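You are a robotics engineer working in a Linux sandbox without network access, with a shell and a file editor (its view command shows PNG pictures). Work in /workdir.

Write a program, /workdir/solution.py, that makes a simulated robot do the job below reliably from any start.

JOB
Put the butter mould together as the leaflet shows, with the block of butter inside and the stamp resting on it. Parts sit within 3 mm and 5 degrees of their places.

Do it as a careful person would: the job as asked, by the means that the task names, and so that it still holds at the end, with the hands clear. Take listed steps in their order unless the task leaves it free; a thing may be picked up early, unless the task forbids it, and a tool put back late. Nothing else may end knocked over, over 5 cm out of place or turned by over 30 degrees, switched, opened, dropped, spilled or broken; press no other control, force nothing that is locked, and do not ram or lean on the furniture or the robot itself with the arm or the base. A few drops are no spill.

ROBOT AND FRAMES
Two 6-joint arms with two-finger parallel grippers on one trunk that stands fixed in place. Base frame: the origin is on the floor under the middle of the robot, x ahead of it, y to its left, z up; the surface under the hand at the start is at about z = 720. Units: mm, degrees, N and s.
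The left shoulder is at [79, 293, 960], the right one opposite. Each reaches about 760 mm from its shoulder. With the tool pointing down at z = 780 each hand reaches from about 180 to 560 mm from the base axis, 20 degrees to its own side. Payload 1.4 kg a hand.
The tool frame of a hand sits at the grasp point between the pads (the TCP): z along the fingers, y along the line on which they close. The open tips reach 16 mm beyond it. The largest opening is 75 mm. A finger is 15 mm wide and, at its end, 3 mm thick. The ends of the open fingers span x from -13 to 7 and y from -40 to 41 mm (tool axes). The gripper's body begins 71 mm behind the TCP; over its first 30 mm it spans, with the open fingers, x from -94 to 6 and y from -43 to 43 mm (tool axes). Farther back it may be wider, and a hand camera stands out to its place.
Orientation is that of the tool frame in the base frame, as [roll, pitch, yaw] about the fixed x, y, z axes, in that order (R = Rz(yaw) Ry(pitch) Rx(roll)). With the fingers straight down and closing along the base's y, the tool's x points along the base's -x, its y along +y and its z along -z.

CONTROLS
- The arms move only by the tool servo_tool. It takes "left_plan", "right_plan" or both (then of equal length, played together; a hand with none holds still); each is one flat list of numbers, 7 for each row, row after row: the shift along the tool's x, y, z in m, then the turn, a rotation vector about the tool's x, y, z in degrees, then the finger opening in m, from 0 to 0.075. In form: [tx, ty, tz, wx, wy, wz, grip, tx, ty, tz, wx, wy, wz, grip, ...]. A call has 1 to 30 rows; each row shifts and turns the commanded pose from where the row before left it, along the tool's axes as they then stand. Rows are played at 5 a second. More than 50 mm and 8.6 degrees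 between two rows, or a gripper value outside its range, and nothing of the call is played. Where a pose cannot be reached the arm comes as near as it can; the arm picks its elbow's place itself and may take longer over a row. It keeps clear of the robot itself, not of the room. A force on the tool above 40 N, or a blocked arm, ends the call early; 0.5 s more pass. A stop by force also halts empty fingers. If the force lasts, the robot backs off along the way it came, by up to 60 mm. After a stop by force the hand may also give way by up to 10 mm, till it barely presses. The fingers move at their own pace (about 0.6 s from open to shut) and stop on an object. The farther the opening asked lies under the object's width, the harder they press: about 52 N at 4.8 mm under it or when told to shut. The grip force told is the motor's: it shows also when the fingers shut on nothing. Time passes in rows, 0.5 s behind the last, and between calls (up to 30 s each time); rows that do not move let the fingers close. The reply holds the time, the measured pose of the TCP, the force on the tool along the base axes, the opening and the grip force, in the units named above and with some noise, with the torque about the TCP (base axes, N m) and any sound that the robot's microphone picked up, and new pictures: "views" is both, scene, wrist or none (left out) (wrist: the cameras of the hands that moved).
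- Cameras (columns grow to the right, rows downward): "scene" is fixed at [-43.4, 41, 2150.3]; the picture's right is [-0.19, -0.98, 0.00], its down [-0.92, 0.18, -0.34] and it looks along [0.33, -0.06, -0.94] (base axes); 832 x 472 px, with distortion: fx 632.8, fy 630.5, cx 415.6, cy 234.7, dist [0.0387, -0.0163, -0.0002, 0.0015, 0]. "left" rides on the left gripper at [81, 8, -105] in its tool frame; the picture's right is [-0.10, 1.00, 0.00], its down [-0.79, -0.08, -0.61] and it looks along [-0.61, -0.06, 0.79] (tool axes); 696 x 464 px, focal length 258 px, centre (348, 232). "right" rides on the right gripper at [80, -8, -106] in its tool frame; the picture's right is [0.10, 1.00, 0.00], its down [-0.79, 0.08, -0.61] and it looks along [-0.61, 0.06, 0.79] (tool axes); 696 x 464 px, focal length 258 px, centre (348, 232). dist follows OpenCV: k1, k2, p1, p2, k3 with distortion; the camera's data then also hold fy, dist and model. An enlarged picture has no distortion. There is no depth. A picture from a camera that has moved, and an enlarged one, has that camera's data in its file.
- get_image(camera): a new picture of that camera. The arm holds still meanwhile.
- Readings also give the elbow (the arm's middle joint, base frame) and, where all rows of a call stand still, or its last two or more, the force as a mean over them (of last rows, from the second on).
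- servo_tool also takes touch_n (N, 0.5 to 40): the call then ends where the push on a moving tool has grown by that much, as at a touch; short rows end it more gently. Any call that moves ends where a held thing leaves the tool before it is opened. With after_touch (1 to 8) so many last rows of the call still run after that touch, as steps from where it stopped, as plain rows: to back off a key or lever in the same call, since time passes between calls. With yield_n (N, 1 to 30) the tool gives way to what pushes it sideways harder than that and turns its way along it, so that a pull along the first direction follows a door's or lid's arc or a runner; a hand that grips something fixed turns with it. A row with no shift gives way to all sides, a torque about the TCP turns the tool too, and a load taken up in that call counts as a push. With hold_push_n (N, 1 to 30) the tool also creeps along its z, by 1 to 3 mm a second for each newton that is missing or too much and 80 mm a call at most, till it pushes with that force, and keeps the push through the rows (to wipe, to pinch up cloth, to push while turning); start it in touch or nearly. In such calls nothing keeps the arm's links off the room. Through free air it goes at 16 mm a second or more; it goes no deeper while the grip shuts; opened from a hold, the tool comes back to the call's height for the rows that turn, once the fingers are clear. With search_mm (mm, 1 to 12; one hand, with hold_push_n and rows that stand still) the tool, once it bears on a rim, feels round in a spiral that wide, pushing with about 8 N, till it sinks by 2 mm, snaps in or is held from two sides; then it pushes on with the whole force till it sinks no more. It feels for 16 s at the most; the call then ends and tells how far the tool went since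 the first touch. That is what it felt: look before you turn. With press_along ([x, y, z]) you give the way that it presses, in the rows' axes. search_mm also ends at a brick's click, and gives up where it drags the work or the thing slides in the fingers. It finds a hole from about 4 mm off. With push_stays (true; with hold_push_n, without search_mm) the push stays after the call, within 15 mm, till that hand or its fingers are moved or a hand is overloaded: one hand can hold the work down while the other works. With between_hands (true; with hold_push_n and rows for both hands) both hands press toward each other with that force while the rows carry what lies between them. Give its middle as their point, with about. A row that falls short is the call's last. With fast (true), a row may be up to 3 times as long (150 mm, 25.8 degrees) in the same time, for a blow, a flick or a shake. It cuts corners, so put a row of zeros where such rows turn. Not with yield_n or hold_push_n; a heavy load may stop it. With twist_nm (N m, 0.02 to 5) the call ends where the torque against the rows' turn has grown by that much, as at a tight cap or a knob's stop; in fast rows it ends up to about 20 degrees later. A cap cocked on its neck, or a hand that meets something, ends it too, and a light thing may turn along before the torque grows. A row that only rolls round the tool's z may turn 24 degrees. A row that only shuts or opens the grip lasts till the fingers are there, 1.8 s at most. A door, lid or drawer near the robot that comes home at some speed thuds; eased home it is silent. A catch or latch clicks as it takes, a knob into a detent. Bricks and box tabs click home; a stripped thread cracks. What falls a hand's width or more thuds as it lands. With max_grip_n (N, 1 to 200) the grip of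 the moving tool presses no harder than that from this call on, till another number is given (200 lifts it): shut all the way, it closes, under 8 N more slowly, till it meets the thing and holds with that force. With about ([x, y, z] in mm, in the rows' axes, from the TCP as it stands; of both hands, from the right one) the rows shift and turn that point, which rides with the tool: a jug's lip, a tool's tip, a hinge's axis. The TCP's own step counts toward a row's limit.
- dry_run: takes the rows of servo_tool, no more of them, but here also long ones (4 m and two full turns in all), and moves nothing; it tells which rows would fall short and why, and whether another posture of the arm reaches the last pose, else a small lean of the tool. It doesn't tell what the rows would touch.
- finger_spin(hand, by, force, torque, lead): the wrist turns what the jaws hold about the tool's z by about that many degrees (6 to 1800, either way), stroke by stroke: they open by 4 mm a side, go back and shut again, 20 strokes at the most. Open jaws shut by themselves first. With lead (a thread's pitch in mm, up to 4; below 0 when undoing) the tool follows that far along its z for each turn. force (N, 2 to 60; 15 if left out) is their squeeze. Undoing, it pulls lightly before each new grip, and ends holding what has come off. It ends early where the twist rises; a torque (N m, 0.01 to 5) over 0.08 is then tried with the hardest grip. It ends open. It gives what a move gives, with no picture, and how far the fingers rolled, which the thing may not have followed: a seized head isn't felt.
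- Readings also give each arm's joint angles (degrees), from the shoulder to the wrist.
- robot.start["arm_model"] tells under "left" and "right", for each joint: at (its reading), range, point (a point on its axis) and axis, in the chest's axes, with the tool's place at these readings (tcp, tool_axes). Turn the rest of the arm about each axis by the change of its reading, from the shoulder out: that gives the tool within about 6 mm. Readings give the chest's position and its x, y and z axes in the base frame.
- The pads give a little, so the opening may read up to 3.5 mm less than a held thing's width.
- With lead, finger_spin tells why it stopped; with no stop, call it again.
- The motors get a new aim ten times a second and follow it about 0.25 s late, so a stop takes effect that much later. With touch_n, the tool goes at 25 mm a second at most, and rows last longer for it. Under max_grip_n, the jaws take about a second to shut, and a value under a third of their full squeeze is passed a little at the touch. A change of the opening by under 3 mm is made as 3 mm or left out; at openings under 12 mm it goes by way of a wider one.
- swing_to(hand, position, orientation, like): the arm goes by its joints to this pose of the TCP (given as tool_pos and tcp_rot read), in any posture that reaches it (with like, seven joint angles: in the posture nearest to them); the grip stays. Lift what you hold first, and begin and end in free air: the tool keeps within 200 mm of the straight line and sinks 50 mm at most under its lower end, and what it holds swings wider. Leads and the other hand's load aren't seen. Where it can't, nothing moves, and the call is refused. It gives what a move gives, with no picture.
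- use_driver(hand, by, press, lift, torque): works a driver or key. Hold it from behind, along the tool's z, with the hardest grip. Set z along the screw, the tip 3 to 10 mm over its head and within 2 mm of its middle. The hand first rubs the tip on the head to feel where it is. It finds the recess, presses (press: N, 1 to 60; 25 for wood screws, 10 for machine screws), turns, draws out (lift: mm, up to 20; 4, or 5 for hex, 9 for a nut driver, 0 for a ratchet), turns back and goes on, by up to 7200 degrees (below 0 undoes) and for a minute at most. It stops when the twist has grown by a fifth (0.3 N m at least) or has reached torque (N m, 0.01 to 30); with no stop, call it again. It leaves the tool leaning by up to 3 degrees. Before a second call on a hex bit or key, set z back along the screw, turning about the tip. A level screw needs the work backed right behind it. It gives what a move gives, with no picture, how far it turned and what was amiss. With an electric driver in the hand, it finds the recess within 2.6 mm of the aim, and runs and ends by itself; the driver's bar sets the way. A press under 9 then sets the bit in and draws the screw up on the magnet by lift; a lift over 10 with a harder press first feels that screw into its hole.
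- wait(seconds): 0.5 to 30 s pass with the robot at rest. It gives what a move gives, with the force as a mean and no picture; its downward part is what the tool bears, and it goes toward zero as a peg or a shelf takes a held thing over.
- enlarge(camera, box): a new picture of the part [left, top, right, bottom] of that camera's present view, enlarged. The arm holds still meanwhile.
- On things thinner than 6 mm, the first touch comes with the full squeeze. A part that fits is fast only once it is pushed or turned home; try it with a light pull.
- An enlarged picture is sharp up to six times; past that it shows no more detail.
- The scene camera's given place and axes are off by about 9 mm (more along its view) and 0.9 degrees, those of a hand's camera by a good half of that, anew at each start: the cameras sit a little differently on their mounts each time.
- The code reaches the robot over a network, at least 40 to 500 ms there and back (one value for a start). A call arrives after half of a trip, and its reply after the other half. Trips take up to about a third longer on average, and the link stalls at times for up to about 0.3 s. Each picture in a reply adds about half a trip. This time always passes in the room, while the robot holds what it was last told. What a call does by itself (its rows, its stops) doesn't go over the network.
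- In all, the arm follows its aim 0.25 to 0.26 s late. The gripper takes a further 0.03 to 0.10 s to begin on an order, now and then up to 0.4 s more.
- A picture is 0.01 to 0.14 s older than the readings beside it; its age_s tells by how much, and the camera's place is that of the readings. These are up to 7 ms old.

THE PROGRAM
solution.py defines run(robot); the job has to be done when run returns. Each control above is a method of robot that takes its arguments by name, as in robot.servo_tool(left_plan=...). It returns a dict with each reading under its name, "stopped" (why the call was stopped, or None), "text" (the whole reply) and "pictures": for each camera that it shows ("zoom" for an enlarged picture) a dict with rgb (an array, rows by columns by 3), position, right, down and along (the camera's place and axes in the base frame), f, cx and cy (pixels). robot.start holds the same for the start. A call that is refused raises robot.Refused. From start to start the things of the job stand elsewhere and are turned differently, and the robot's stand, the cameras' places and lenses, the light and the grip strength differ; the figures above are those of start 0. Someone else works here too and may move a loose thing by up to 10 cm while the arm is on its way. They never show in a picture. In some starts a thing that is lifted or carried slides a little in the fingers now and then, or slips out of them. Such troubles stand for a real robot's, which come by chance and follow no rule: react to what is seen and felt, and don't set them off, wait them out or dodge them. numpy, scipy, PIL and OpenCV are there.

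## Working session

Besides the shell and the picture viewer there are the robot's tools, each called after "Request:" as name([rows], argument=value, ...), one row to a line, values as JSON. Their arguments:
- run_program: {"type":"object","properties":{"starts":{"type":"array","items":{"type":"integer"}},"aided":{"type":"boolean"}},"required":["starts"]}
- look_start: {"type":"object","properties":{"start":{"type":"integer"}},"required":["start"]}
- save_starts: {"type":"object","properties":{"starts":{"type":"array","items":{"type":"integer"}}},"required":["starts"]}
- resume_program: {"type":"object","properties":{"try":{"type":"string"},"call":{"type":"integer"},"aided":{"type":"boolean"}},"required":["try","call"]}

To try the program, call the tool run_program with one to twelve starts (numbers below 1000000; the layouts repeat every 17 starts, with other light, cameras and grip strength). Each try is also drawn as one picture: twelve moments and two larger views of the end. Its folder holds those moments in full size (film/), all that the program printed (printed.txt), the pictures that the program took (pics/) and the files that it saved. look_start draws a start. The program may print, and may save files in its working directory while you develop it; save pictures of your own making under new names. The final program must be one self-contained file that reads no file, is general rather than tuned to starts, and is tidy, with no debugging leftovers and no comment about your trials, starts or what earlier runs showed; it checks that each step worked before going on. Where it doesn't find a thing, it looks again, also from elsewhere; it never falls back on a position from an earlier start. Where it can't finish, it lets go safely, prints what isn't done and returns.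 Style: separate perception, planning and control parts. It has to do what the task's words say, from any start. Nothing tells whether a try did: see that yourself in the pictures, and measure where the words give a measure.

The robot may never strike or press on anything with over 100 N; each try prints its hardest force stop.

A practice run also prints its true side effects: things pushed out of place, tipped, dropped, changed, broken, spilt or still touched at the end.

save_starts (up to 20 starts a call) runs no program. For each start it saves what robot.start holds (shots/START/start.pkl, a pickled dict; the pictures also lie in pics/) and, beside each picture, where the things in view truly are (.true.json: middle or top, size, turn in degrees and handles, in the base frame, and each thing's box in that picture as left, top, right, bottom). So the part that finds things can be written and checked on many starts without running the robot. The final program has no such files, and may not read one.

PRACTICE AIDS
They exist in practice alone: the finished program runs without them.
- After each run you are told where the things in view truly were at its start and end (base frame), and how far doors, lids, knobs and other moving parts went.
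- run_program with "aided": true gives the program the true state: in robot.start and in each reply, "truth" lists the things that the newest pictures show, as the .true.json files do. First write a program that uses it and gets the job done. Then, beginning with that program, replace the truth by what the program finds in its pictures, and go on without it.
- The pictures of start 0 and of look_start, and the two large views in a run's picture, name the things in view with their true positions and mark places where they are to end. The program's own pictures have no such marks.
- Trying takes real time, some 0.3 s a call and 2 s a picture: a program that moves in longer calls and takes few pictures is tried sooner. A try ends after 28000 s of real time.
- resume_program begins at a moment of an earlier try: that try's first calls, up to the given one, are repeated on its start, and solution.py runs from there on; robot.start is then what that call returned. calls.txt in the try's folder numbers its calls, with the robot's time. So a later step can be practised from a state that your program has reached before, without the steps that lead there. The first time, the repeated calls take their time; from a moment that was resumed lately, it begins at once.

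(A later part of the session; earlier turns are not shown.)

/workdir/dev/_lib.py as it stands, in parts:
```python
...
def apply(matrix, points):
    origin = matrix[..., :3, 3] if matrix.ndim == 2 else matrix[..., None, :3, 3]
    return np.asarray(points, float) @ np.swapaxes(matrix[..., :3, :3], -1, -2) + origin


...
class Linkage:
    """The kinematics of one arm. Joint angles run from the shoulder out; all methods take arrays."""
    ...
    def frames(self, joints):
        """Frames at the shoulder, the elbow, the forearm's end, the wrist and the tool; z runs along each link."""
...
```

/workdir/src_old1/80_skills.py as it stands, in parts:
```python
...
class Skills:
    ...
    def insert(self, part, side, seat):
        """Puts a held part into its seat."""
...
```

Request:
run_program(starts=[0,17,34,51,68], aided=true)

```text
start 0: the program ran to its end; ended at 132 s after 61 calls; force stops 0; side effects: none; picture: runs/021_start0/film.png
truly, at the start (base frame, mm): butter mould base middle [416.0, -8.0, 731.0], turned -6.0 degrees; grooved side board middle [656.0, 289.0, 763.0], turned -67.0 degrees; dark end board middle [369.0, 131.0, 758.0], turned -116.0 degrees; grooved side board middle [582.0, 258.0, 763.0], turned -67.0 degrees; dark end board middle [395.0, 185.0, 758.0], turned -116.0 degrees; mould hoop middle [563.0, -204.0, 728.0], turned -105.0 degrees; block of cold butter middle [334.0, -241.0, 753.0], turned 93.0 degrees; butter stamp middle [504.0, -473.0, 749.0], turned 121.0 degrees; short board rack middle [382.0, 158.0, 732.0], turned -26.0 degrees; butter slab middle [358.0, -213.0, 725.0], turned -100.0 degrees; long board rack middle [619.0, 273.0, 732.0], turned -67.0 degrees
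truly, at the end (base frame, mm): butter mould base middle [416.0, -8.0, 731.0], turned -6.0 degrees; grooved side board middle [656.0, 289.0, 763.0], turned -67.0 degrees; dark end board middle [369.0, 131.0, 758.0], turned -116.0 degrees; grooved side board middle [582.0, 258.0, 763.0], turned -67.0 degrees; dark end board middle [395.0, 185.0, 758.0], turned -116.0 degrees; mould hoop middle [563.0, -204.0, 728.0], turned -105.0 degrees; block of cold butter middle [334.0, -241.0, 753.0], turned 93.0 degrees; butter stamp middle [504.0, -473.0, 749.0], turned 121.0 degrees; butter slab middle [358.0, -213.0, 725.0], turned -100.0 degrees; long board rack middle [619.0, 273.0, 732.0], turned -67.0 degrees; short board rack middle [382.0, 158.0, 732.0], turned -26.0 degrees
166.2337532043457

start 17: the program ran to its end; ended at 127 s after 61 calls; force stops 0; side effects: none; picture: runs/021_start17/film.png
truly, at the start (base frame, mm): butter mould base middle [416.0, -8.0, 731.0], turned -6.0 degrees; grooved side board middle [656.0, 288.0, 763.0], turned -67.0 degrees; dark end board middle [369.0, 131.0, 758.0], turned -116.0 degrees; grooved side board middle [582.0, 258.0, 763.0], turned -67.0 degrees; dark end board middle [395.0, 185.0, 758.0], turned -116.0 degrees; mould hoop middle [563.0, -204.0, 728.0], turned -105.0 degrees; block of cold butter middle [334.0, -241.0, 753.0], turned 93.0 degrees; butter stamp middle [504.0, -473.0, 749.0], turned 121.0 degrees; short board rack middle [382.0, 158.0, 732.0], turned -26.0 degrees; butter slab middle [358.0, -213.0, 725.0], turned -100.0 degrees; long board rack middle [619.0, 273.0, 732.0], turned -67.0 degrees
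truly, at the end (base frame, mm): butter mould base middle [416.0, -8.0, 731.0], turned -6.0 degrees; grooved side board middle [656.0, 288.0, 763.0], turned -67.0 degrees; dark end board middle [369.0, 131.0, 758.0], turned -116.0 degrees; grooved side board middle [582.0, 258.0, 763.0], turned -67.0 degrees; dark end board middle [395.0, 185.0, 758.0], turned -116.0 degrees; mould hoop middle [563.0, -204.0, 728.0], turned -105.0 degrees; block of cold butter middle [334.0, -241.0, 753.0], turned 93.0 degrees; butter stamp middle [504.0, -473.0, 749.0], turned 121.0 degrees; butter slab middle [358.0, -213.0, 725.0], turned -100.0 degrees; long board rack middle [619.0, 273.0, 732.0], turned -67.0 degrees; short board rack middle [382.0, 158.0, 732.0], turned -26.0 degrees
156.11668968200684

start 34: the program ran to its end; ended at 132 s after 61 calls; force stops 0; side effects: none; picture: runs/021_start34/film.png
truly, at the start (base frame, mm): butter mould base middle [416.0, -8.0, 731.0], turned -6.0 degrees; grooved side board middle [656.0, 288.0, 763.0], turned -67.0 degrees; dark end board middle [369.0, 131.0, 758.0], turned -116.0 degrees; grooved side board middle [582.0, 258.0, 763.0], turned -67.0 degrees; dark end board middle [395.0, 185.0, 758.0], turned -116.0 degrees; mould hoop middle [563.0, -204.0, 728.0], turned -105.0 degrees; block of cold butter middle [334.0, -241.0, 753.0], turned 93.0 degrees; butter stamp middle [504.0, -473.0, 749.0], turned 121.0 degrees; butter slab middle [358.0, -213.0, 725.0], turned -100.0 degrees; short board rack middle [382.0, 158.0, 732.0], turned -26.0 degrees; long board rack middle [619.0, 273.0, 732.0], turned -67.0 degrees
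truly, at the end (base frame, mm): butter mould base middle [416.0, -8.0, 731.0], turned -6.0 degrees; grooved side board middle [656.0, 288.0, 763.0], turned -67.0 degrees; dark end board middle [369.0, 131.0, 758.0], turned -116.0 degrees; grooved side board middle [582.0, 258.0, 763.0], turned -67.0 degrees; dark end board middle [395.0, 185.0, 758.0], turned -116.0 degrees; mould hoop middle [563.0, -204.0, 728.0], turned -105.0 degrees; block of cold butter middle [334.0, -241.0, 753.0], turned 93.0 degrees; butter stamp middle [504.0, -473.0, 749.0], turned 121.0 degrees; butter slab middle [358.0, -213.0, 725.0], turned -100.0 degrees; short board rack middle [382.0, 158.0, 732.0], turned -26.0 degrees; long board rack middle [619.0, 273.0, 732.0], turned -67.0 degrees
160.21098637580872

start 51: the program ran to its end; ended at 123 s after 61 calls; force stops 0; side effects: none; picture: runs/021_start51/film.png
truly, at the start (base frame, mm): butter mould base middle [416.0, -8.0, 731.0], turned -6.0 degrees; grooved side board middle [656.0, 288.0, 763.0], turned -67.0 degrees; dark end board middle [369.0, 131.0, 758.0], turned -116.0 degrees; grooved side board middle [582.0, 258.0, 763.0], turned -67.0 degrees; dark end board middle [395.0, 185.0, 758.0], turned -116.0 degrees; mould hoop middle [563.0, -204.0, 728.0], turned -105.0 degrees; block of cold butter middle [334.0, -241.0, 753.0], turned 93.0 degrees; butter stamp middle [504.0, -473.0, 749.0], turned 121.0 degrees; short board rack middle [382.0, 158.0, 732.0], turned -26.0 degrees; butter slab middle [358.0, -213.0, 725.0], turned -100.0 degrees; long board rack middle [619.0, 273.0, 732.0], turned -67.0 degrees
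truly, at the end (base frame, mm): butter mould base middle [416.0, -8.0, 731.0], turned -6.0 degrees; grooved side board middle [656.0, 288.0, 763.0], turned -67.0 degrees; dark end board middle [369.0, 131.0, 758.0], turned -116.0 degrees; grooved side board middle [582.0, 258.0, 763.0], turned -67.0 degrees; dark end board middle [395.0, 185.0, 758.0], turned -116.0 degrees; mould hoop middle [563.0, -204.0, 728.0], turned -105.0 degrees; block of cold butter middle [334.0, -241.0, 753.0], turned 93.0 degrees; butter stamp middle [504.0, -473.0, 749.0], turned 121.0 degrees; butter slab middle [358.0, -213.0, 725.0], turned -100.0 degrees; long board rack middle [619.0, 273.0, 732.0], turned -67.0 degrees
154.5088655948639

start 68: the program ran to its end; ended at 126 s after 61 calls; force stops 0; side effects: none; picture: runs/021_start68/film.png
truly, at the start (base frame, mm): butter mould base middle [416.0, -8.0, 731.0], turned -6.0 degrees; grooved side board middle [656.0, 288.0, 763.0], turned -67.0 degrees; dark end board middle [369.0, 131.0, 758.0], turned -116.0 degrees; grooved side board middle [582.0, 258.0, 763.0], turned -67.0 degrees; dark end board middle [395.0, 185.0, 758.0], turned -116.0 degrees; mould hoop middle [563.0, -204.0, 728.0], turned -105.0 degrees; block of cold butter middle [334.0, -241.0, 753.0], turned 93.0 degrees; butter stamp middle [504.0, -473.0, 749.0], turned 121.0 degrees; butter slab middle [358.0, -213.0, 725.0], turned -100.0 degrees; short board rack middle [382.0, 158.0, 732.0], turned -26.0 degrees
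truly, at the end (base frame, mm): butter mould base middle [416.0, -8.0, 731.0], turned -6.0 degrees; grooved side board middle [656.0, 288.0, 763.0], turned -67.0 degrees; dark end board middle [369.0, 131.0, 758.0], turned -116.0 degrees; grooved side board middle [582.0, 258.0, 763.0], turned -67.0 degrees; dark end board middle [395.0, 185.0, 758.0], turned -116.0 degrees; mould hoop middle [563.0, -204.0, 728.0], turned -105.0 degrees; block of cold butter middle [334.0, -241.0, 753.0], turned 93.0 degrees; butter stamp middle [504.0, -473.0, 749.0], turned 121.0 degrees; butter slab middle [358.0, -213.0, 725.0], turned -100.0 degrees; long board rack middle [619.0, 273.0, 732.0], turned -67.0 degrees; short board rack middle [382.0, 158.0, 732.0], turned -26.0 degrees
159.4680335521698
```

```bash
cd /workdir && cat > /tmp/a.py <<'EOF'
import sys,pickle; sys.path.insert(0,'/workdir/dev')
from offline import *
np.set_printoptions(precision=2,suppress=True,linewidth=200)
L=Linkage('left')
def load(q,m=(1.47,0.98,0.47,1.1)):
    def U(q):
        s,e,k,w,t=L.frames(q)
        return 9.81e-3*(m[0]*apply(s,[0,0,132])[2]+m[1]*apply(e,[0,0,125])[2]+m[2]*apply(k,[-40,0,70])[2]+m[3]*apply(w,[0,0,60])[2])
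    return np.array([(U(q+1e-3*e)-U(q))/np.radians(1e-3) for e in np.eye(6)])
F=[];D=[]
for n in (0,17,34,51,68):
    R=pickle.load(open(f'runs/021_start{n}/R.pkl','rb')); E=np.array([a-q for s,a,q in R]).reshape(-1,4,6); Q=np.array([q for s,a,q in R]).reshape(-1,4,6).mean(1)
    up=E[:,2]; dn=E[:,[1,3]].mean(1); F.append((up-dn)/2); D.append((up+dn)/2)
G=np.array([load(q) for q in Q]); F=np.array(F); D=np.array(D)
for j in range(6):
    o=np.argsort(G[:,j]); print('joint',j,'load',G[o,j])
    for i in range(5): print('   F',F[i,o,j],' D',D[i,o,j]) if j in(1,2,3,4) else print('   F %.2f %.2f D %.2f %.2f'%(F[i,:,j].mean(),F[i,:,j].std(),D[i,:,j].mean(),D[i,:,j].std()))
EOF
python3 /tmp/a.py
```

```text
joint 0 load [0. 0. 0. 0. 0. 0. 0. 0. 0. 0. 0. 0.]
   F 0.29 0.09 D 0.03 0.08
   F 0.28 0.07 D -0.02 0.11
   F 0.29 0.05 D 0.04 0.04
   F 0.29 0.08 D -0.02 0.10
   F 0.30 0.08 D 0.10 0.07
joint 1 load [-14.11 -13.2  -12.77 -12.53 -12.51 -11.82 -10.26  -8.63  -8.52  -7.99  -7.58  -6.64]
   F [0.92 1.28 1.23 1.35 1.46 1.15 1.04 1.2  0.84 1.09 1.01 0.97]  D [-0.22 -0.47 -0.04 -0.33 -0.37 -0.21  0.02 -0.07 -0.36 -0.08 -0.17  0.09]
   F [1.08 1.27 1.19 1.1  1.24 0.94 1.   0.98 1.23 0.99 1.01 1.03]  D [ 0.09  0.43 -0.08  0.21 -0.4  -0.18 -0.28 -0.03 -0.06  0.09  0.19 -0.09]
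   F [1.26 1.43 1.18 1.33 1.61 1.07 1.12 1.03 1.01 0.98 1.04 1.06]  D [-0.35 -0.22 -0.34 -0.05 -0.54 -0.11 -0.03 -0.16 -0.29 -0.12  0.06 -0.22]
   F [1.19 1.39 1.61 1.49 1.29 1.34 1.07 1.03 0.84 1.09 1.01 0.74]  D [-0.   -0.38 -0.2   0.25 -0.27 -0.16  0.35 -0.07 -0.13 -0.05 -0.26 -0.18]
   F [1.41 0.94 1.55 1.59 1.46 1.23 1.14 1.06 1.05 1.09 1.02 0.74]  D [ 0.07 -0.27 -0.26 -0.26 -0.3  -0.03 -0.05 -0.05  0.09 -0.08  0.01  0.02]
joint 2 load [-6.64 -6.54 -6.22 -5.85 -5.77 -5.32 -5.3  -5.28 -5.27 -5.17 -5.03 -4.68]
   F [0.78 1.15 0.71 0.78 0.69 0.64 0.92 0.77 0.44 0.36 0.69 0.63]  D [-0.18  0.08  0.35 -0.27 -0.21 -0.09  0.28 -0.15  0.44 -0.23  0.2  -0.21]
   F [0.78 1.14 0.65 0.74 1.12 0.7  0.75 0.71 0.83 0.88 0.91 0.42]  D [ 0.45 -0.64 -1.19 -0.24  0.14 -0.3  -0.41 -0.37  0.27 -0.04 -1.03 -0.32]
   F [0.58 0.89 0.46 0.8  0.91 0.79 0.72 0.82 0.12 0.98 0.58 0.68]  D [ 0.1   0.24 -0.11  0.12 -0.13  0.07 -0.32 -0.1   0.54 -0.03 -0.42  0.12]
   F [0.86 1.1  0.46 0.08 0.5  0.64 0.72 0.96 0.78 1.02 0.45 1.07]  D [-0.84 -0.49  0.29  0.02 -0.13 -0.17 -0.06 -0.2   0.52 -0.27 -0.6   0.05]
   F [0.89 0.7  1.19 0.02 0.59 0.7  0.74 0.76 0.3  0.85 0.06 0.92]  D [ 0.03 -0.78  0.18  0.05 -0.46  0.06 -0.03 -0.38  0.27 -0.12 -0.1  -0.2 ]
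joint 3 load [-1.72 -1.62 -1.62 -1.58 -1.25 -1.2  -0.77 -0.48 -0.27 -0.18 -0.18  0.05]
   F [1.07 0.35 0.79 0.92 0.7  0.68 0.49 1.18 0.81 0.71 0.8  0.5 ]  D [ 0.27 -0.06  0.1   0.22 -0.5  -0.22  0.06  0.   -0.14 -0.26 -0.12  0.03]
   F [0.76 0.24 0.83 0.53 0.77 0.61 0.72 0.62 0.79 0.68 1.03 0.63]  D [ 0.22  0.24 -0.25 -0.38  0.21  0.37  0.03 -0.24  0.02 -0.23 -0.02  0.58]
   F [0.78 0.36 0.89 0.63 0.96 0.77 0.67 0.52 0.76 1.   0.77 0.77]  D [ 0.18 -0.27 -0.24  0.02  0.07  0.   -0.04 -0.1  -0.18 -0.38 -0.25  0.35]
   F [0.78 0.56 0.71 0.87 0.85 0.67 0.9  0.52 0.81 0.67 0.55 0.68]  D [ 0.08  0.34  0.28 -0.04 -0.06 -0.2   0.02  0.08 -0.12 -0.52 -0.15  0.48]
   F [0.85 0.47 0.59 0.78 0.87 0.46 1.07 0.66 0.82 0.97 0.6  0.98]  D [ 0.19  0.41 -0.12  0.26 -0.34 -0.19 -0.06 -0.04 -0.25  0.08 -0.17  0.09]
joint 4 load [-0.32 -0.3  -0.29 -0.   -0.   -0.   -0.    0.    0.    0.    0.14  0.37]
   F [1.2  1.08 0.93 0.77 0.85 1.   0.83 0.82 0.85 0.81 0.8  1.1 ]  D [-0.16  0.13  0.06  0.02  0.04 -0.02  0.08 -0.02 -0.07 -0.01  0.29  0.1 ]
   F [1.04 1.07 0.95 0.8  0.64 0.88 0.81 0.76 0.81 0.84 0.74 1.17]  D [-0.03 -0.16 -0.15  0.09  0.1  -0.06 -0.23  0.01 -0.24  0.05  0.09  0.13]
   F [1.06 1.05 0.98 0.85 0.62 0.78 0.88 0.89 0.77 0.84 0.94 1.13]  D [-0.13 -0.07 -0.06  0.02 -0.14 -0.08 -0.2  -0.   -0.18  0.05  0.29  0.17]
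   F [1.11 1.09 1.15 0.91 0.56 0.91 0.85 0.77 0.68 0.91 0.86 1.18]  D [-0.21 -0.09 -0.03  0.06  0.07  0.01 -0.35 -0.08 -0.17  0.07  0.04  0.12]
   F [1.12 1.   0.89 0.78 0.83 0.7  0.74 0.78 0.85 0.8  0.93 1.06]  D [-0.04  0.11  0.03  0.02  0.08 -0.06 -0.03 -0.01 -0.05 -0.08  0.28  0.13]
joint 5 load [0. 0. 0. 0. 0. 0. 0. 0. 0. 0. 0. 0.]
   F 0.87 0.08 D 0.06 0.10
   F 0.88 0.09 D -0.08 0.15
   F 0.88 0.06 D -0.01 0.08
   F 0.81 0.08 D -0.02 0.11
   F 0.89 0.09 D 0.06 0.09
```

```bash
cd /workdir && wc -l src/*.py && cat src/70_arm.py
```

```text
    10 src/00_head.py
   101 src/10_geometry.py
    61 src/20_shape.py
    57 src/22_linkage.py
    46 src/24_hand.py
    20 src/25_room.py
   187 src/26_parts.py
   265 src/30_fit.py
   106 src/35_detect.py
   375 src/40_world.py
    64 src/60_routes.py
   271 src/62_plan.py
   120 src/70_arm.py
   277 src/80_skills.py
   109 src/90_job.py
  2069 total
# ----------------------------------------------------------------------------
# Control
# ----------------------------------------------------------------------------

class Drag:
    """How far an arm's joints rest from their aims: each droops, and trails by its friction. Both are learnt."""

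    USUAL_FRICTION = np.array([0.32, 1.55, 0.9, 0.8, 0.7, 0.7])
    SCATTER = np.array([0.08, 0.15, 0.25, 0.3, 0.12, 0.12])
    SAG = np.array([0.1, 0.4, 0.4, 1, 1, 0.5])

    def __init__(self):
        self.state = np.c_[np.zeros(6), self.USUAL_FRICTION]
        self.covariance = np.c_[self.SAG, 0.25 * self.USUAL_FRICTION][:, None] ** 2 * np.eye(2)

    def lead(self, direction):
        """How far ahead the aims have to be for the joints to move in these directions."""
        return self.state[:, 0] + direction * self.state[:, 1]

    def doubt(self, amount):
        """Allows for a change of posture or load."""
        self.covariance += (amount * np.c_[self.SAG, 0.06 * self.USUAL_FRICTION])[:, None] ** 2 * np.eye(2)

    def learn(self, direction, lead, roughness):
        """Takes in how far ahead the aims were when the joints came to rest; direction 0 tells nothing."""
        terms = np.c_[direction != 0, direction]
        shared = (self.covariance @ terms[..., None])[..., 0]
        gain = shared / ((terms * shared).sum(axis=1) + (roughness * self.SCATTER) ** 2)[:, None]
        self.state = self.state + gain * np.clip(lead - self.lead(direction), -2, 2)[:, None]
        self.covariance = self.covariance - gain[..., None] * shared[:, None]


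class Arm:
    """Drives one arm by its joints, leading each by as much as it drags."""

    LEAST_STEP = np.array([0.06, 0.12, 0.15, 0.15, 0.12, 0.15])

    def __init__(self, robot, side):
        self.robot, self.side, self.linkage, self.drag = robot, side, Linkage(side), Drag()
        self.read(robot.start)
        self.aim, self.direction, self.adrift, self.opening = self.joints.copy(), np.zeros(6), True, FULL_OPENING

    def read(self, reply):
        """Takes the readings of a reply; the tool's pose sharpens the rounded joint angles."""
        joints = np.delete(reply[f"{self.side}_joint angles"], 2)
        rotation = Rotation.from_euler("xyz", reply[f"{self.side}_tcp_rot"], degrees=True).as_matrix()
        miss = to_twist(inverse(self.linkage.forward(joints)) @ pose(rotation, reply[f"{self.side}_tool_pos"]))
        weights = np.array([0.3, 0.3, 0.3, 1, 1, 1])
        system = np.vstack([self.linkage.jacobian(joints) * weights[:, None], np.eye(6)])
        self.joints = joints + np.linalg.lstsq(system, np.r_[miss * weights, np.zeros(6)], rcond=None)[0]
        self.width, self.reply = reply[f"{self.side}_grip_width"], reply

    def _steps(self, start, end, speed):
        """Aims from `start` to `end`, a row apart."""
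        count = 1
        while True:
            aims = np.linspace(start, end, count + 1)
            tools = self.linkage.forward(aims)
            longest = max(np.linalg.norm(np.diff(tools[:, :3, 3], axis=0), axis=1).max() / speed,
                          np.abs(end - start).max() / count / max(0.2 * speed, 1.0),
                          np.linalg.norm(to_twist(inverse(tools[0]) @ tools[1])[3:]) / 7.5)
            if longest <= 1:
                return list(aims[1:])
            count = max(count + 1, math.ceil(count * longest))

    def _play(self, aims, **options):
        """Sends the aims as rows; tells whether all of them were played."""
        for first in range(0, len(aims), 30):
            batch = aims[first:first + 30]
            tools = self.linkage.forward([self.aim] + batch)
            rows = [np.r_[to_twist(step) * (1e-3, 1e-3, 1e-3, 1, 1, 1), self.opening * 1e-3]
                    for step in inverse(tools[:-1]) @ tools[1:]]
            self.read(self.robot.servo_tool(**{f"{self.side}_plan": np.ravel(rows).tolist()}, **options))
            self.aim = batch[-1]
            if self.reply["stopped"] or any("out of reach" in key for key in self.reply):
                self.aim, self.direction, self.adrift = self.joints + self.drag.lead(0), np.zeros(6), True
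                self.drag.doubt(3)
                return False
        return True

    def follow(self, path, speed=30.0, free=True):
        """Moves through joint targets at `speed` mm a row. A move through free air teaches how the joints drag."""
        aims, here, moved, direction = [self.aim], self.joints, np.zeros(6), self.direction
        for target in np.clip(path, self.linkage.LOW + 1, self.linkage.HIGH - 1.5):
            moving = np.abs(target - here) > self.LEAST_STEP
            moved = np.where(moving, np.where(moved * (target - here) > 0, moved, 0) + target - here, moved)
            turning, direction = moving & (np.sign(moved) != direction), np.where(moving, np.sign(moved), direction)
            if turning.any():
                aims += self._steps(aims[-1], np.where(turning, here + self.drag.lead(0.7 * direction), aims[-1]), 45)
            still = np.clip(aims[-1], here + self.drag.lead(-1), here + self.drag.lead(1))
            aims += self._steps(aims[-1], np.where(moving, target + self.drag.lead(direction), still), speed)
            here = np.where(moving, target, here)
        self.drag.doubt(0.08 + 0.02 * np.abs(here - self.joints).max())
        self.direction, done = direction, self._play(aims[1:] + aims[-1:])
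        if done and free:
            self.drag.learn(direction * (np.abs(moved) > 2 * self.LEAST_STEP), self.aim - self.joints, 1 + speed / 15)
        return done

    def relax(self):
        """Stops pushing against whatever the tool bears on."""
        self.direction = np.zeros(6)
        return self._play(self._steps(self.aim, self.joints + self.drag.lead(0), 6))

    def anchor(self):
        """Sends the aim as an absolute pose; at the start and after a stop the robot's own may differ from it."""
        tool = self.linkage.forward(self.aim)
        angles = Rotation.from_matrix(tool[:3, :3]).as_euler("xyz", degrees=True)
        self.read(self.robot.swing_to(hand=self.side, position=tool[:3, 3].tolist(), orientation=angles.tolist(),
                                      like=np.insert(self.aim, 2, 0).tolist()))
        self.adrift, self.direction, self.drag = False, np.zeros(6), Drag()

    def grip(self, opening, force):
        """Sets the fingers, and waits until they have come to rest."""
        self.opening = opening
        self.drag.doubt(0.7)
        for _ in range(4):
            before = self.width
            self._play([self.aim] * 3, max_grip_n=force)
            if abs(self.width - opening) < 1.5 or abs(self.width - before) < 1.0:
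                return
```

```bash
cd /workdir && cat src/80_skills.py
```

```text
class Mishap(Exception):
    """A step did not go as planned."""


class Surprise(Mishap):
    """A step was given up because things are not as its plan took them to be."""


class Skills:
    """What the hands can do, each step with its check."""

    ATTEMPTS = 5        # to get a part into its seat with one hold
    STRONG = 200.0      # no limit on the grip

    def __init__(self, robot):
        self.arms = {side: Arm(robot, side) for side in ("left", "right")}
        self.world = World(robot, self.arms)
        self.router, self.planner, self.held_width = Router(self.world), Planner(self.world), 0.0

    # Moving

    def _follow(self, side, path, speed=30.0, free=True):
        arm, hand = self.arms[side], self.world.hands[side]
        done = arm.follow(np.array(path) - hand.link.value, speed, free)
        self.world.follow_arm(arm, not free)
        for load in self.world.borne_by(hand):
            if hand.width < 0.6 * self.held_width:
                self.world.lose(load)
                raise Mishap(f"the {load.name} left the fingers")
        if not done:
            raise Mishap(f"the {side} arm was stopped: {arm.reply['stopped'] or 'out of reach'}")

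    def travel(self, side, goal):
        path = self.router.route(side, goal)
        if path is None:
            raise Mishap(f"the {side} arm has no free way")
        self._follow(side, path)

    def _travel_to(self, side, tool):
        self.travel(side, self.router.within_reach(side, tool))

    def park(self, side):
        arm = self.arms[side]
        if np.abs(self.world.hands[side].joints - POST).max() > 8:
            self.travel(side, POST)
        if arm.adrift:
            arm.anchor()
            self.world.follow_arm(arm, False)

    def _glide(self, side, tools, speed=8.0, free=False):
        """Moves the tool on straight lines through some poses."""
        tools, dense = [self.world.hands[side].pose] + list(tools), []
        for start, end in zip(tools, tools[1:]):
            count = 1 + int(np.linalg.norm(end[:3, 3] - start[:3, 3]) / 25)
            dense += [between(start, end, (step + 1) / count) for step in range(count)]
        self._follow(side, self.router.within_reach(side, np.array(dense)), speed, free)

    def _settle(self, side, tool, point, tolerance, free=True):
        """Comes down to a pose from just above, again until a point on the tool is within tolerance."""
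        hand, bias = self.world.hands[side], np.zeros(3)
        wanted = apply(hand.linkage.forward(self.router.within_reach(side, tool)), point)
        for _ in range(5):
            self._follow(side, self.router.within_reach(side, shift(*-bias) @ shift(z=(10, 0)) @ tool), 5, free)
            miss = (apply(hand.pose, point) - wanted) * (1, 1, 0.6 * free)
            if np.linalg.norm(miss) < tolerance:
                return
            bias += 0.0 if free else 0.5 * miss

    def _grip(self, side, opening, force=STRONG):
        self.arms[side].grip(float(opening), force)
        self.world.follow_arm(self.arms[side], False)

    def rise(self, side):
        """Takes a hand, with whatever it holds, straight up from the work."""
        hand = self.world.hands[side]
        if not self.world.borne_by(hand) and hand.width < 6:
            self._grip(side, 10)
        if hand.pose[2, 3] < TABLE + 160:
            self._glide(side, [shift(z=TABLE + 170 - hand.pose[2, 3]) @ hand.pose])

    # Looking

    def _see(self, side, thing):
        """Brings the belief about a thing up to date; a thing that is not found near its place is lost."""
        world, support = self.world, None
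        for camera, factor in ((side, 0), (side, 12), (other(side), 5)):
            world.loosen(thing.root, factor)
            support = world.look(camera, world.family(thing))[thing] or 0
            if support > (world.GOOD_FIT if factor else world.SURE_FIT):
                return
        if not isinstance(thing.parent, Hand):
            world.lose(thing)
        raise Surprise(f"the {thing.name} is not where it was")

    def _see_mould(self, side, part, seat):
        """Looks at a part and the mould with both hands' cameras; gives the part's supports."""
        world, base = self.world, self.world.base
        things = list(dict.fromkeys(world.family(base) + [part]))
        focus = np.vstack([part.corners, apply(base.pose @ seat, part.shape.corners)])
        looks = [world.look(other(side), things, np.vstack([focus, base.corners])), world.look(side, things, focus)]
        if max(look[base] or 0 for look in looks) < world.GOOD_FIT:
            self._see(side, base)
        return [look[part] for look in looks if look[part] is not None]

    def _see_held(self, side, part, seat, doubt):
        """Looks at a held part and the mould, both of which may have shifted."""
        self.world.loosen(part, doubt)
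        self.world.jostle(self.world.base, doubt)
        if max(self._see_mould(side, part, seat), default=0) < self.world.SURE_FIT:
            self._see(side, part)

    def inspect(self):
        """Takes the hands away and makes sure that every part that shows is still in its seat."""
        world = self.world
        for side in world.hands:
            self.park(side)
        world.jostle(world.base, 2)
        self._see("left", world.base)
        looks = [world.look(camera, world.family(world.base)) for camera in world.cameras]
        for part in world.borne_by(world.base):
            if max((look[part] for look in looks if look[part] is not None), default=1) < world.GOOD_FIT:
                world.lose(part)
                raise Mishap(f"the {part.name} is not in its seat")

    # Taking and letting go

    def take(self, carry):
        """Closes a hand on a thing; a part is then lifted clear."""
        world, thing, side = self.world, carry.thing, carry.side
        hand, planned = world.hands[side], thing.pose

        def tool(share=0.0):
            return hover(thing.pose @ carry.taken, share)

        def see():
            self._see(side, thing)
            if (offset(thing.pose, planned) > (30, 15)).any():
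                raise Surprise(f"the {thing.name} lies otherwise than thought")

        self.park(other(side))
        self._grip(side, min(carry.width + thing.kind.play, FULL_OPENING))
        self._travel_to(side, tool(1))
        world.jostle(thing, 3)
        see()
        self._glide(side, [tool(0.5)], 12, free=True)
        see()
        for tolerance in (3.5, 4.5, 6):
            self._settle(side, tool(0.38), PAD, min(2.0, 0.3 * (hand.width - carry.width)))
            self._glide(side, [tool()], 6)
            see()
            found, rise = to_twist(inverse(tool()) @ hand.pose), Planner.LIFT
            if math.hypot(0.7 * found[0], found[2]) < tolerance:
                break
            self._glide(side, [tool(0.38)], 6)
        else:
            raise Mishap(f"the fingers did not get round the {thing.name}")
        self._grip(side, 0, thing.kind.force)
        if abs(hand.width - carry.width + 1) > 4:
            self._grip(side, min(carry.width + thing.kind.play, FULL_OPENING))
            raise Mishap(f"the fingers did not close on the {thing.name}")
        if thing.parent is world.base:
            rise += thing.kind.fit.rim
        self.held_width, bearer = hand.width, thing.root
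        world.put(thing, hand, inverse(carry.held @ from_twist(found * (1, 0, 1, 0, 1, 0))), thing.kind.hold, 2)
        if thing.kind.fit:
            self._glide(side, [shift(z=rise) @ hand.pose], 6)
            world.jostle(bearer, 2)
            self._see(side, thing)

    def let_go(self, thing, parent=None):
        """Opens the hand that holds a thing and backs it off. The thing is then borne by `parent`, or by the table."""
        world, hand = self.world, thing.parent
        self.arms[hand.name].relax()
        self._grip(hand.name, release_opening(hand.width + 2))
        if parent:
            world.put(thing, parent, inverse(parent.pose) @ thing.pose, LEANING, 2)
        else:
            world.put(thing, None, lying_pose(thing.kind, thing.pose), LYING, 4)
        self._glide(hand.name, [shift(z=22) @ hand.pose @ shift(z=-25)])

    # Putting down

    def deliver(self, carry):
        """Brings a held thing to its seat or place."""
        if carry.seat is not None:
            return self._insert(carry.thing, carry.side, carry.seat)
        thing, side = carry.thing, carry.side
        if thing.kind.fit:
            self._travel_to(side, shift(z=Planner.LIFT + 10) @ carry.place @ inverse(thing.link.value))
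            self.world.loosen(thing, 2)
            self.world.look(side, [thing] + self.world.known_near(thing))
            self._glide(side, shift(z=(8, -5)) @ carry.place @ inverse(thing.link.value), 5)
        else:
            self._glide(side, slide_path(thing.pose, carry.place) @ inverse(thing.link.value))
        self.let_go(thing)
        self._see(side, thing)

    def set_down(self, part):
        """Lowers a part onto whatever is under it, and lets it go."""
        hand, depths = part.parent, np.arange(2, 500, 2)
        balls = np.vstack([placed_balls(part.pose, part.shape.balls), hand_balls(hand.pose, hand.width)])
        gaps = clearance(placed_balls(shift(z=-depths), balls), [TABLE_SOLID] + self.world.solids([part]))
        self._glide(hand.name, [shift(z=-depths[np.argmax(gaps < 0)]) @ hand.pose])
        self.let_go(part)

    def _tool_for(self, part, place):
        """The tool's pose that brings a held part to a place in the base's frame."""
        return self.world.base.pose @ place @ inverse(part.link.value)

    def _height(self, part, seat, pick=max):
        """How far the corners of a part lie above where they would in a seat: at the most, or at the least."""
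        return pick(apply(inverse(seat) @ inverse(self.world.base.pose) @ part.pose, part.shape.corners)[:, 2]
                    - part.shape.corners[:, 2])

    def _insert(self, part, side, seat):
        world, fit = self.world, part.kind.fit
        self.park(other(side))
        self._travel_to(side, self._tool_for(part, shift(z=fit.rim + 32) @ seat))
        for attempt in range(self.ATTEMPTS):
            self._see_held(side, part, seat, 2.5)
            ways = self.planner.entries(part, seat)
            if not ways:
                break
            landing, *steps = ways[attempt % len(ways)][1]
            self._land(part, side, seat, landing)
            self._feel_along(part, side, seat, steps)
            if self._push_home(part, side, seat):
                self.let_go(part, world.base)
                return self._check_seated(part, side, seat)
            self._glide(side, [shift(z=fit.rim + 22 - self._height(part, seat, min)) @ world.hands[side].pose], 6)
        raise Mishap(f"the {part.name} does not go in as it is held")

    def _land(self, part, side, seat, step):
        """Sets a part's leading corner lightly into the gap that it is to enter."""
        for height in (13, 0, 0, 0):
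            self._settle(side, self._tool_for(part, shift(z=height) @ step.place), apply(part.link.value, step.point),
                         2.0 if height else 1.0, free=height > 0)
            self._see_held(side, part, seat, 0.3)
            miss = apply(inverse(self.world.base.pose) @ part.pose, step.point) - apply(step.place, step.point)
            if not height and np.linalg.norm(miss * (1, 1, 0.15)) < 1.5:
                return

    def _feel_along(self, part, side, seat, steps):
        """Takes a part through some steps in which it bears on the mould, and then looks where both have got to."""
        linkage, axes, path = part.parent.linkage, self.world.base.pose[:3, :3], []
        for step in steps:
            joints = self.router.within_reach(side, self._tool_for(part, step.place))
            path.append(joints + linkage.give(joints, apply(part.link.value, step.point), axes @ step.force))
        self._follow(side, path, 5, free=False)
        self._see_held(side, part, seat, 2.0)

    def _push_home(self, part, side, seat):
        """Lowers a part that has entered the mould, rocking it where it sticks; tells whether it got there."""
        fit, height, stalls, stuck = part.kind.fit, self._height(part, seat), 0, False
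        while height > 1.1 * fit.drop + 2.5:
            if height > fit.rim - 3.5 or stalls > 2:
                return False
            self._feel_along(part, side, seat, lowering_steps(fit, seat, height, stuck))
            before, height = height, self._height(part, seat)
            stuck = height > before - 3
            stalls += stuck
        return True

    def _check_seated(self, part, side, seat):
        """Makes sure that a released part lies in its seat; otherwise notes where it does lie."""
        world, released = self.world, shift(z=-part.kind.fit.drop) @ part.link.value
        world.jostle(world.base, 1.5)
        world.put_in_seat(part, seat)
        if np.mean(self._see_mould(side, part, seat) or 0) > world.SURE_FIT:
            return
        world.put(part, world.base, released, LEANING, 3)
        seen = max(self._see_mould(side, part, seat), default=0) > world.GOOD_FIT
        if seen and (offset(part.link.value, seat) < (3, 4)).all():
            return world.put_in_seat(part, seat)
        if not seen:
            world.lose(part)
        raise Mishap(f"the {part.name} is not in its seat")
```

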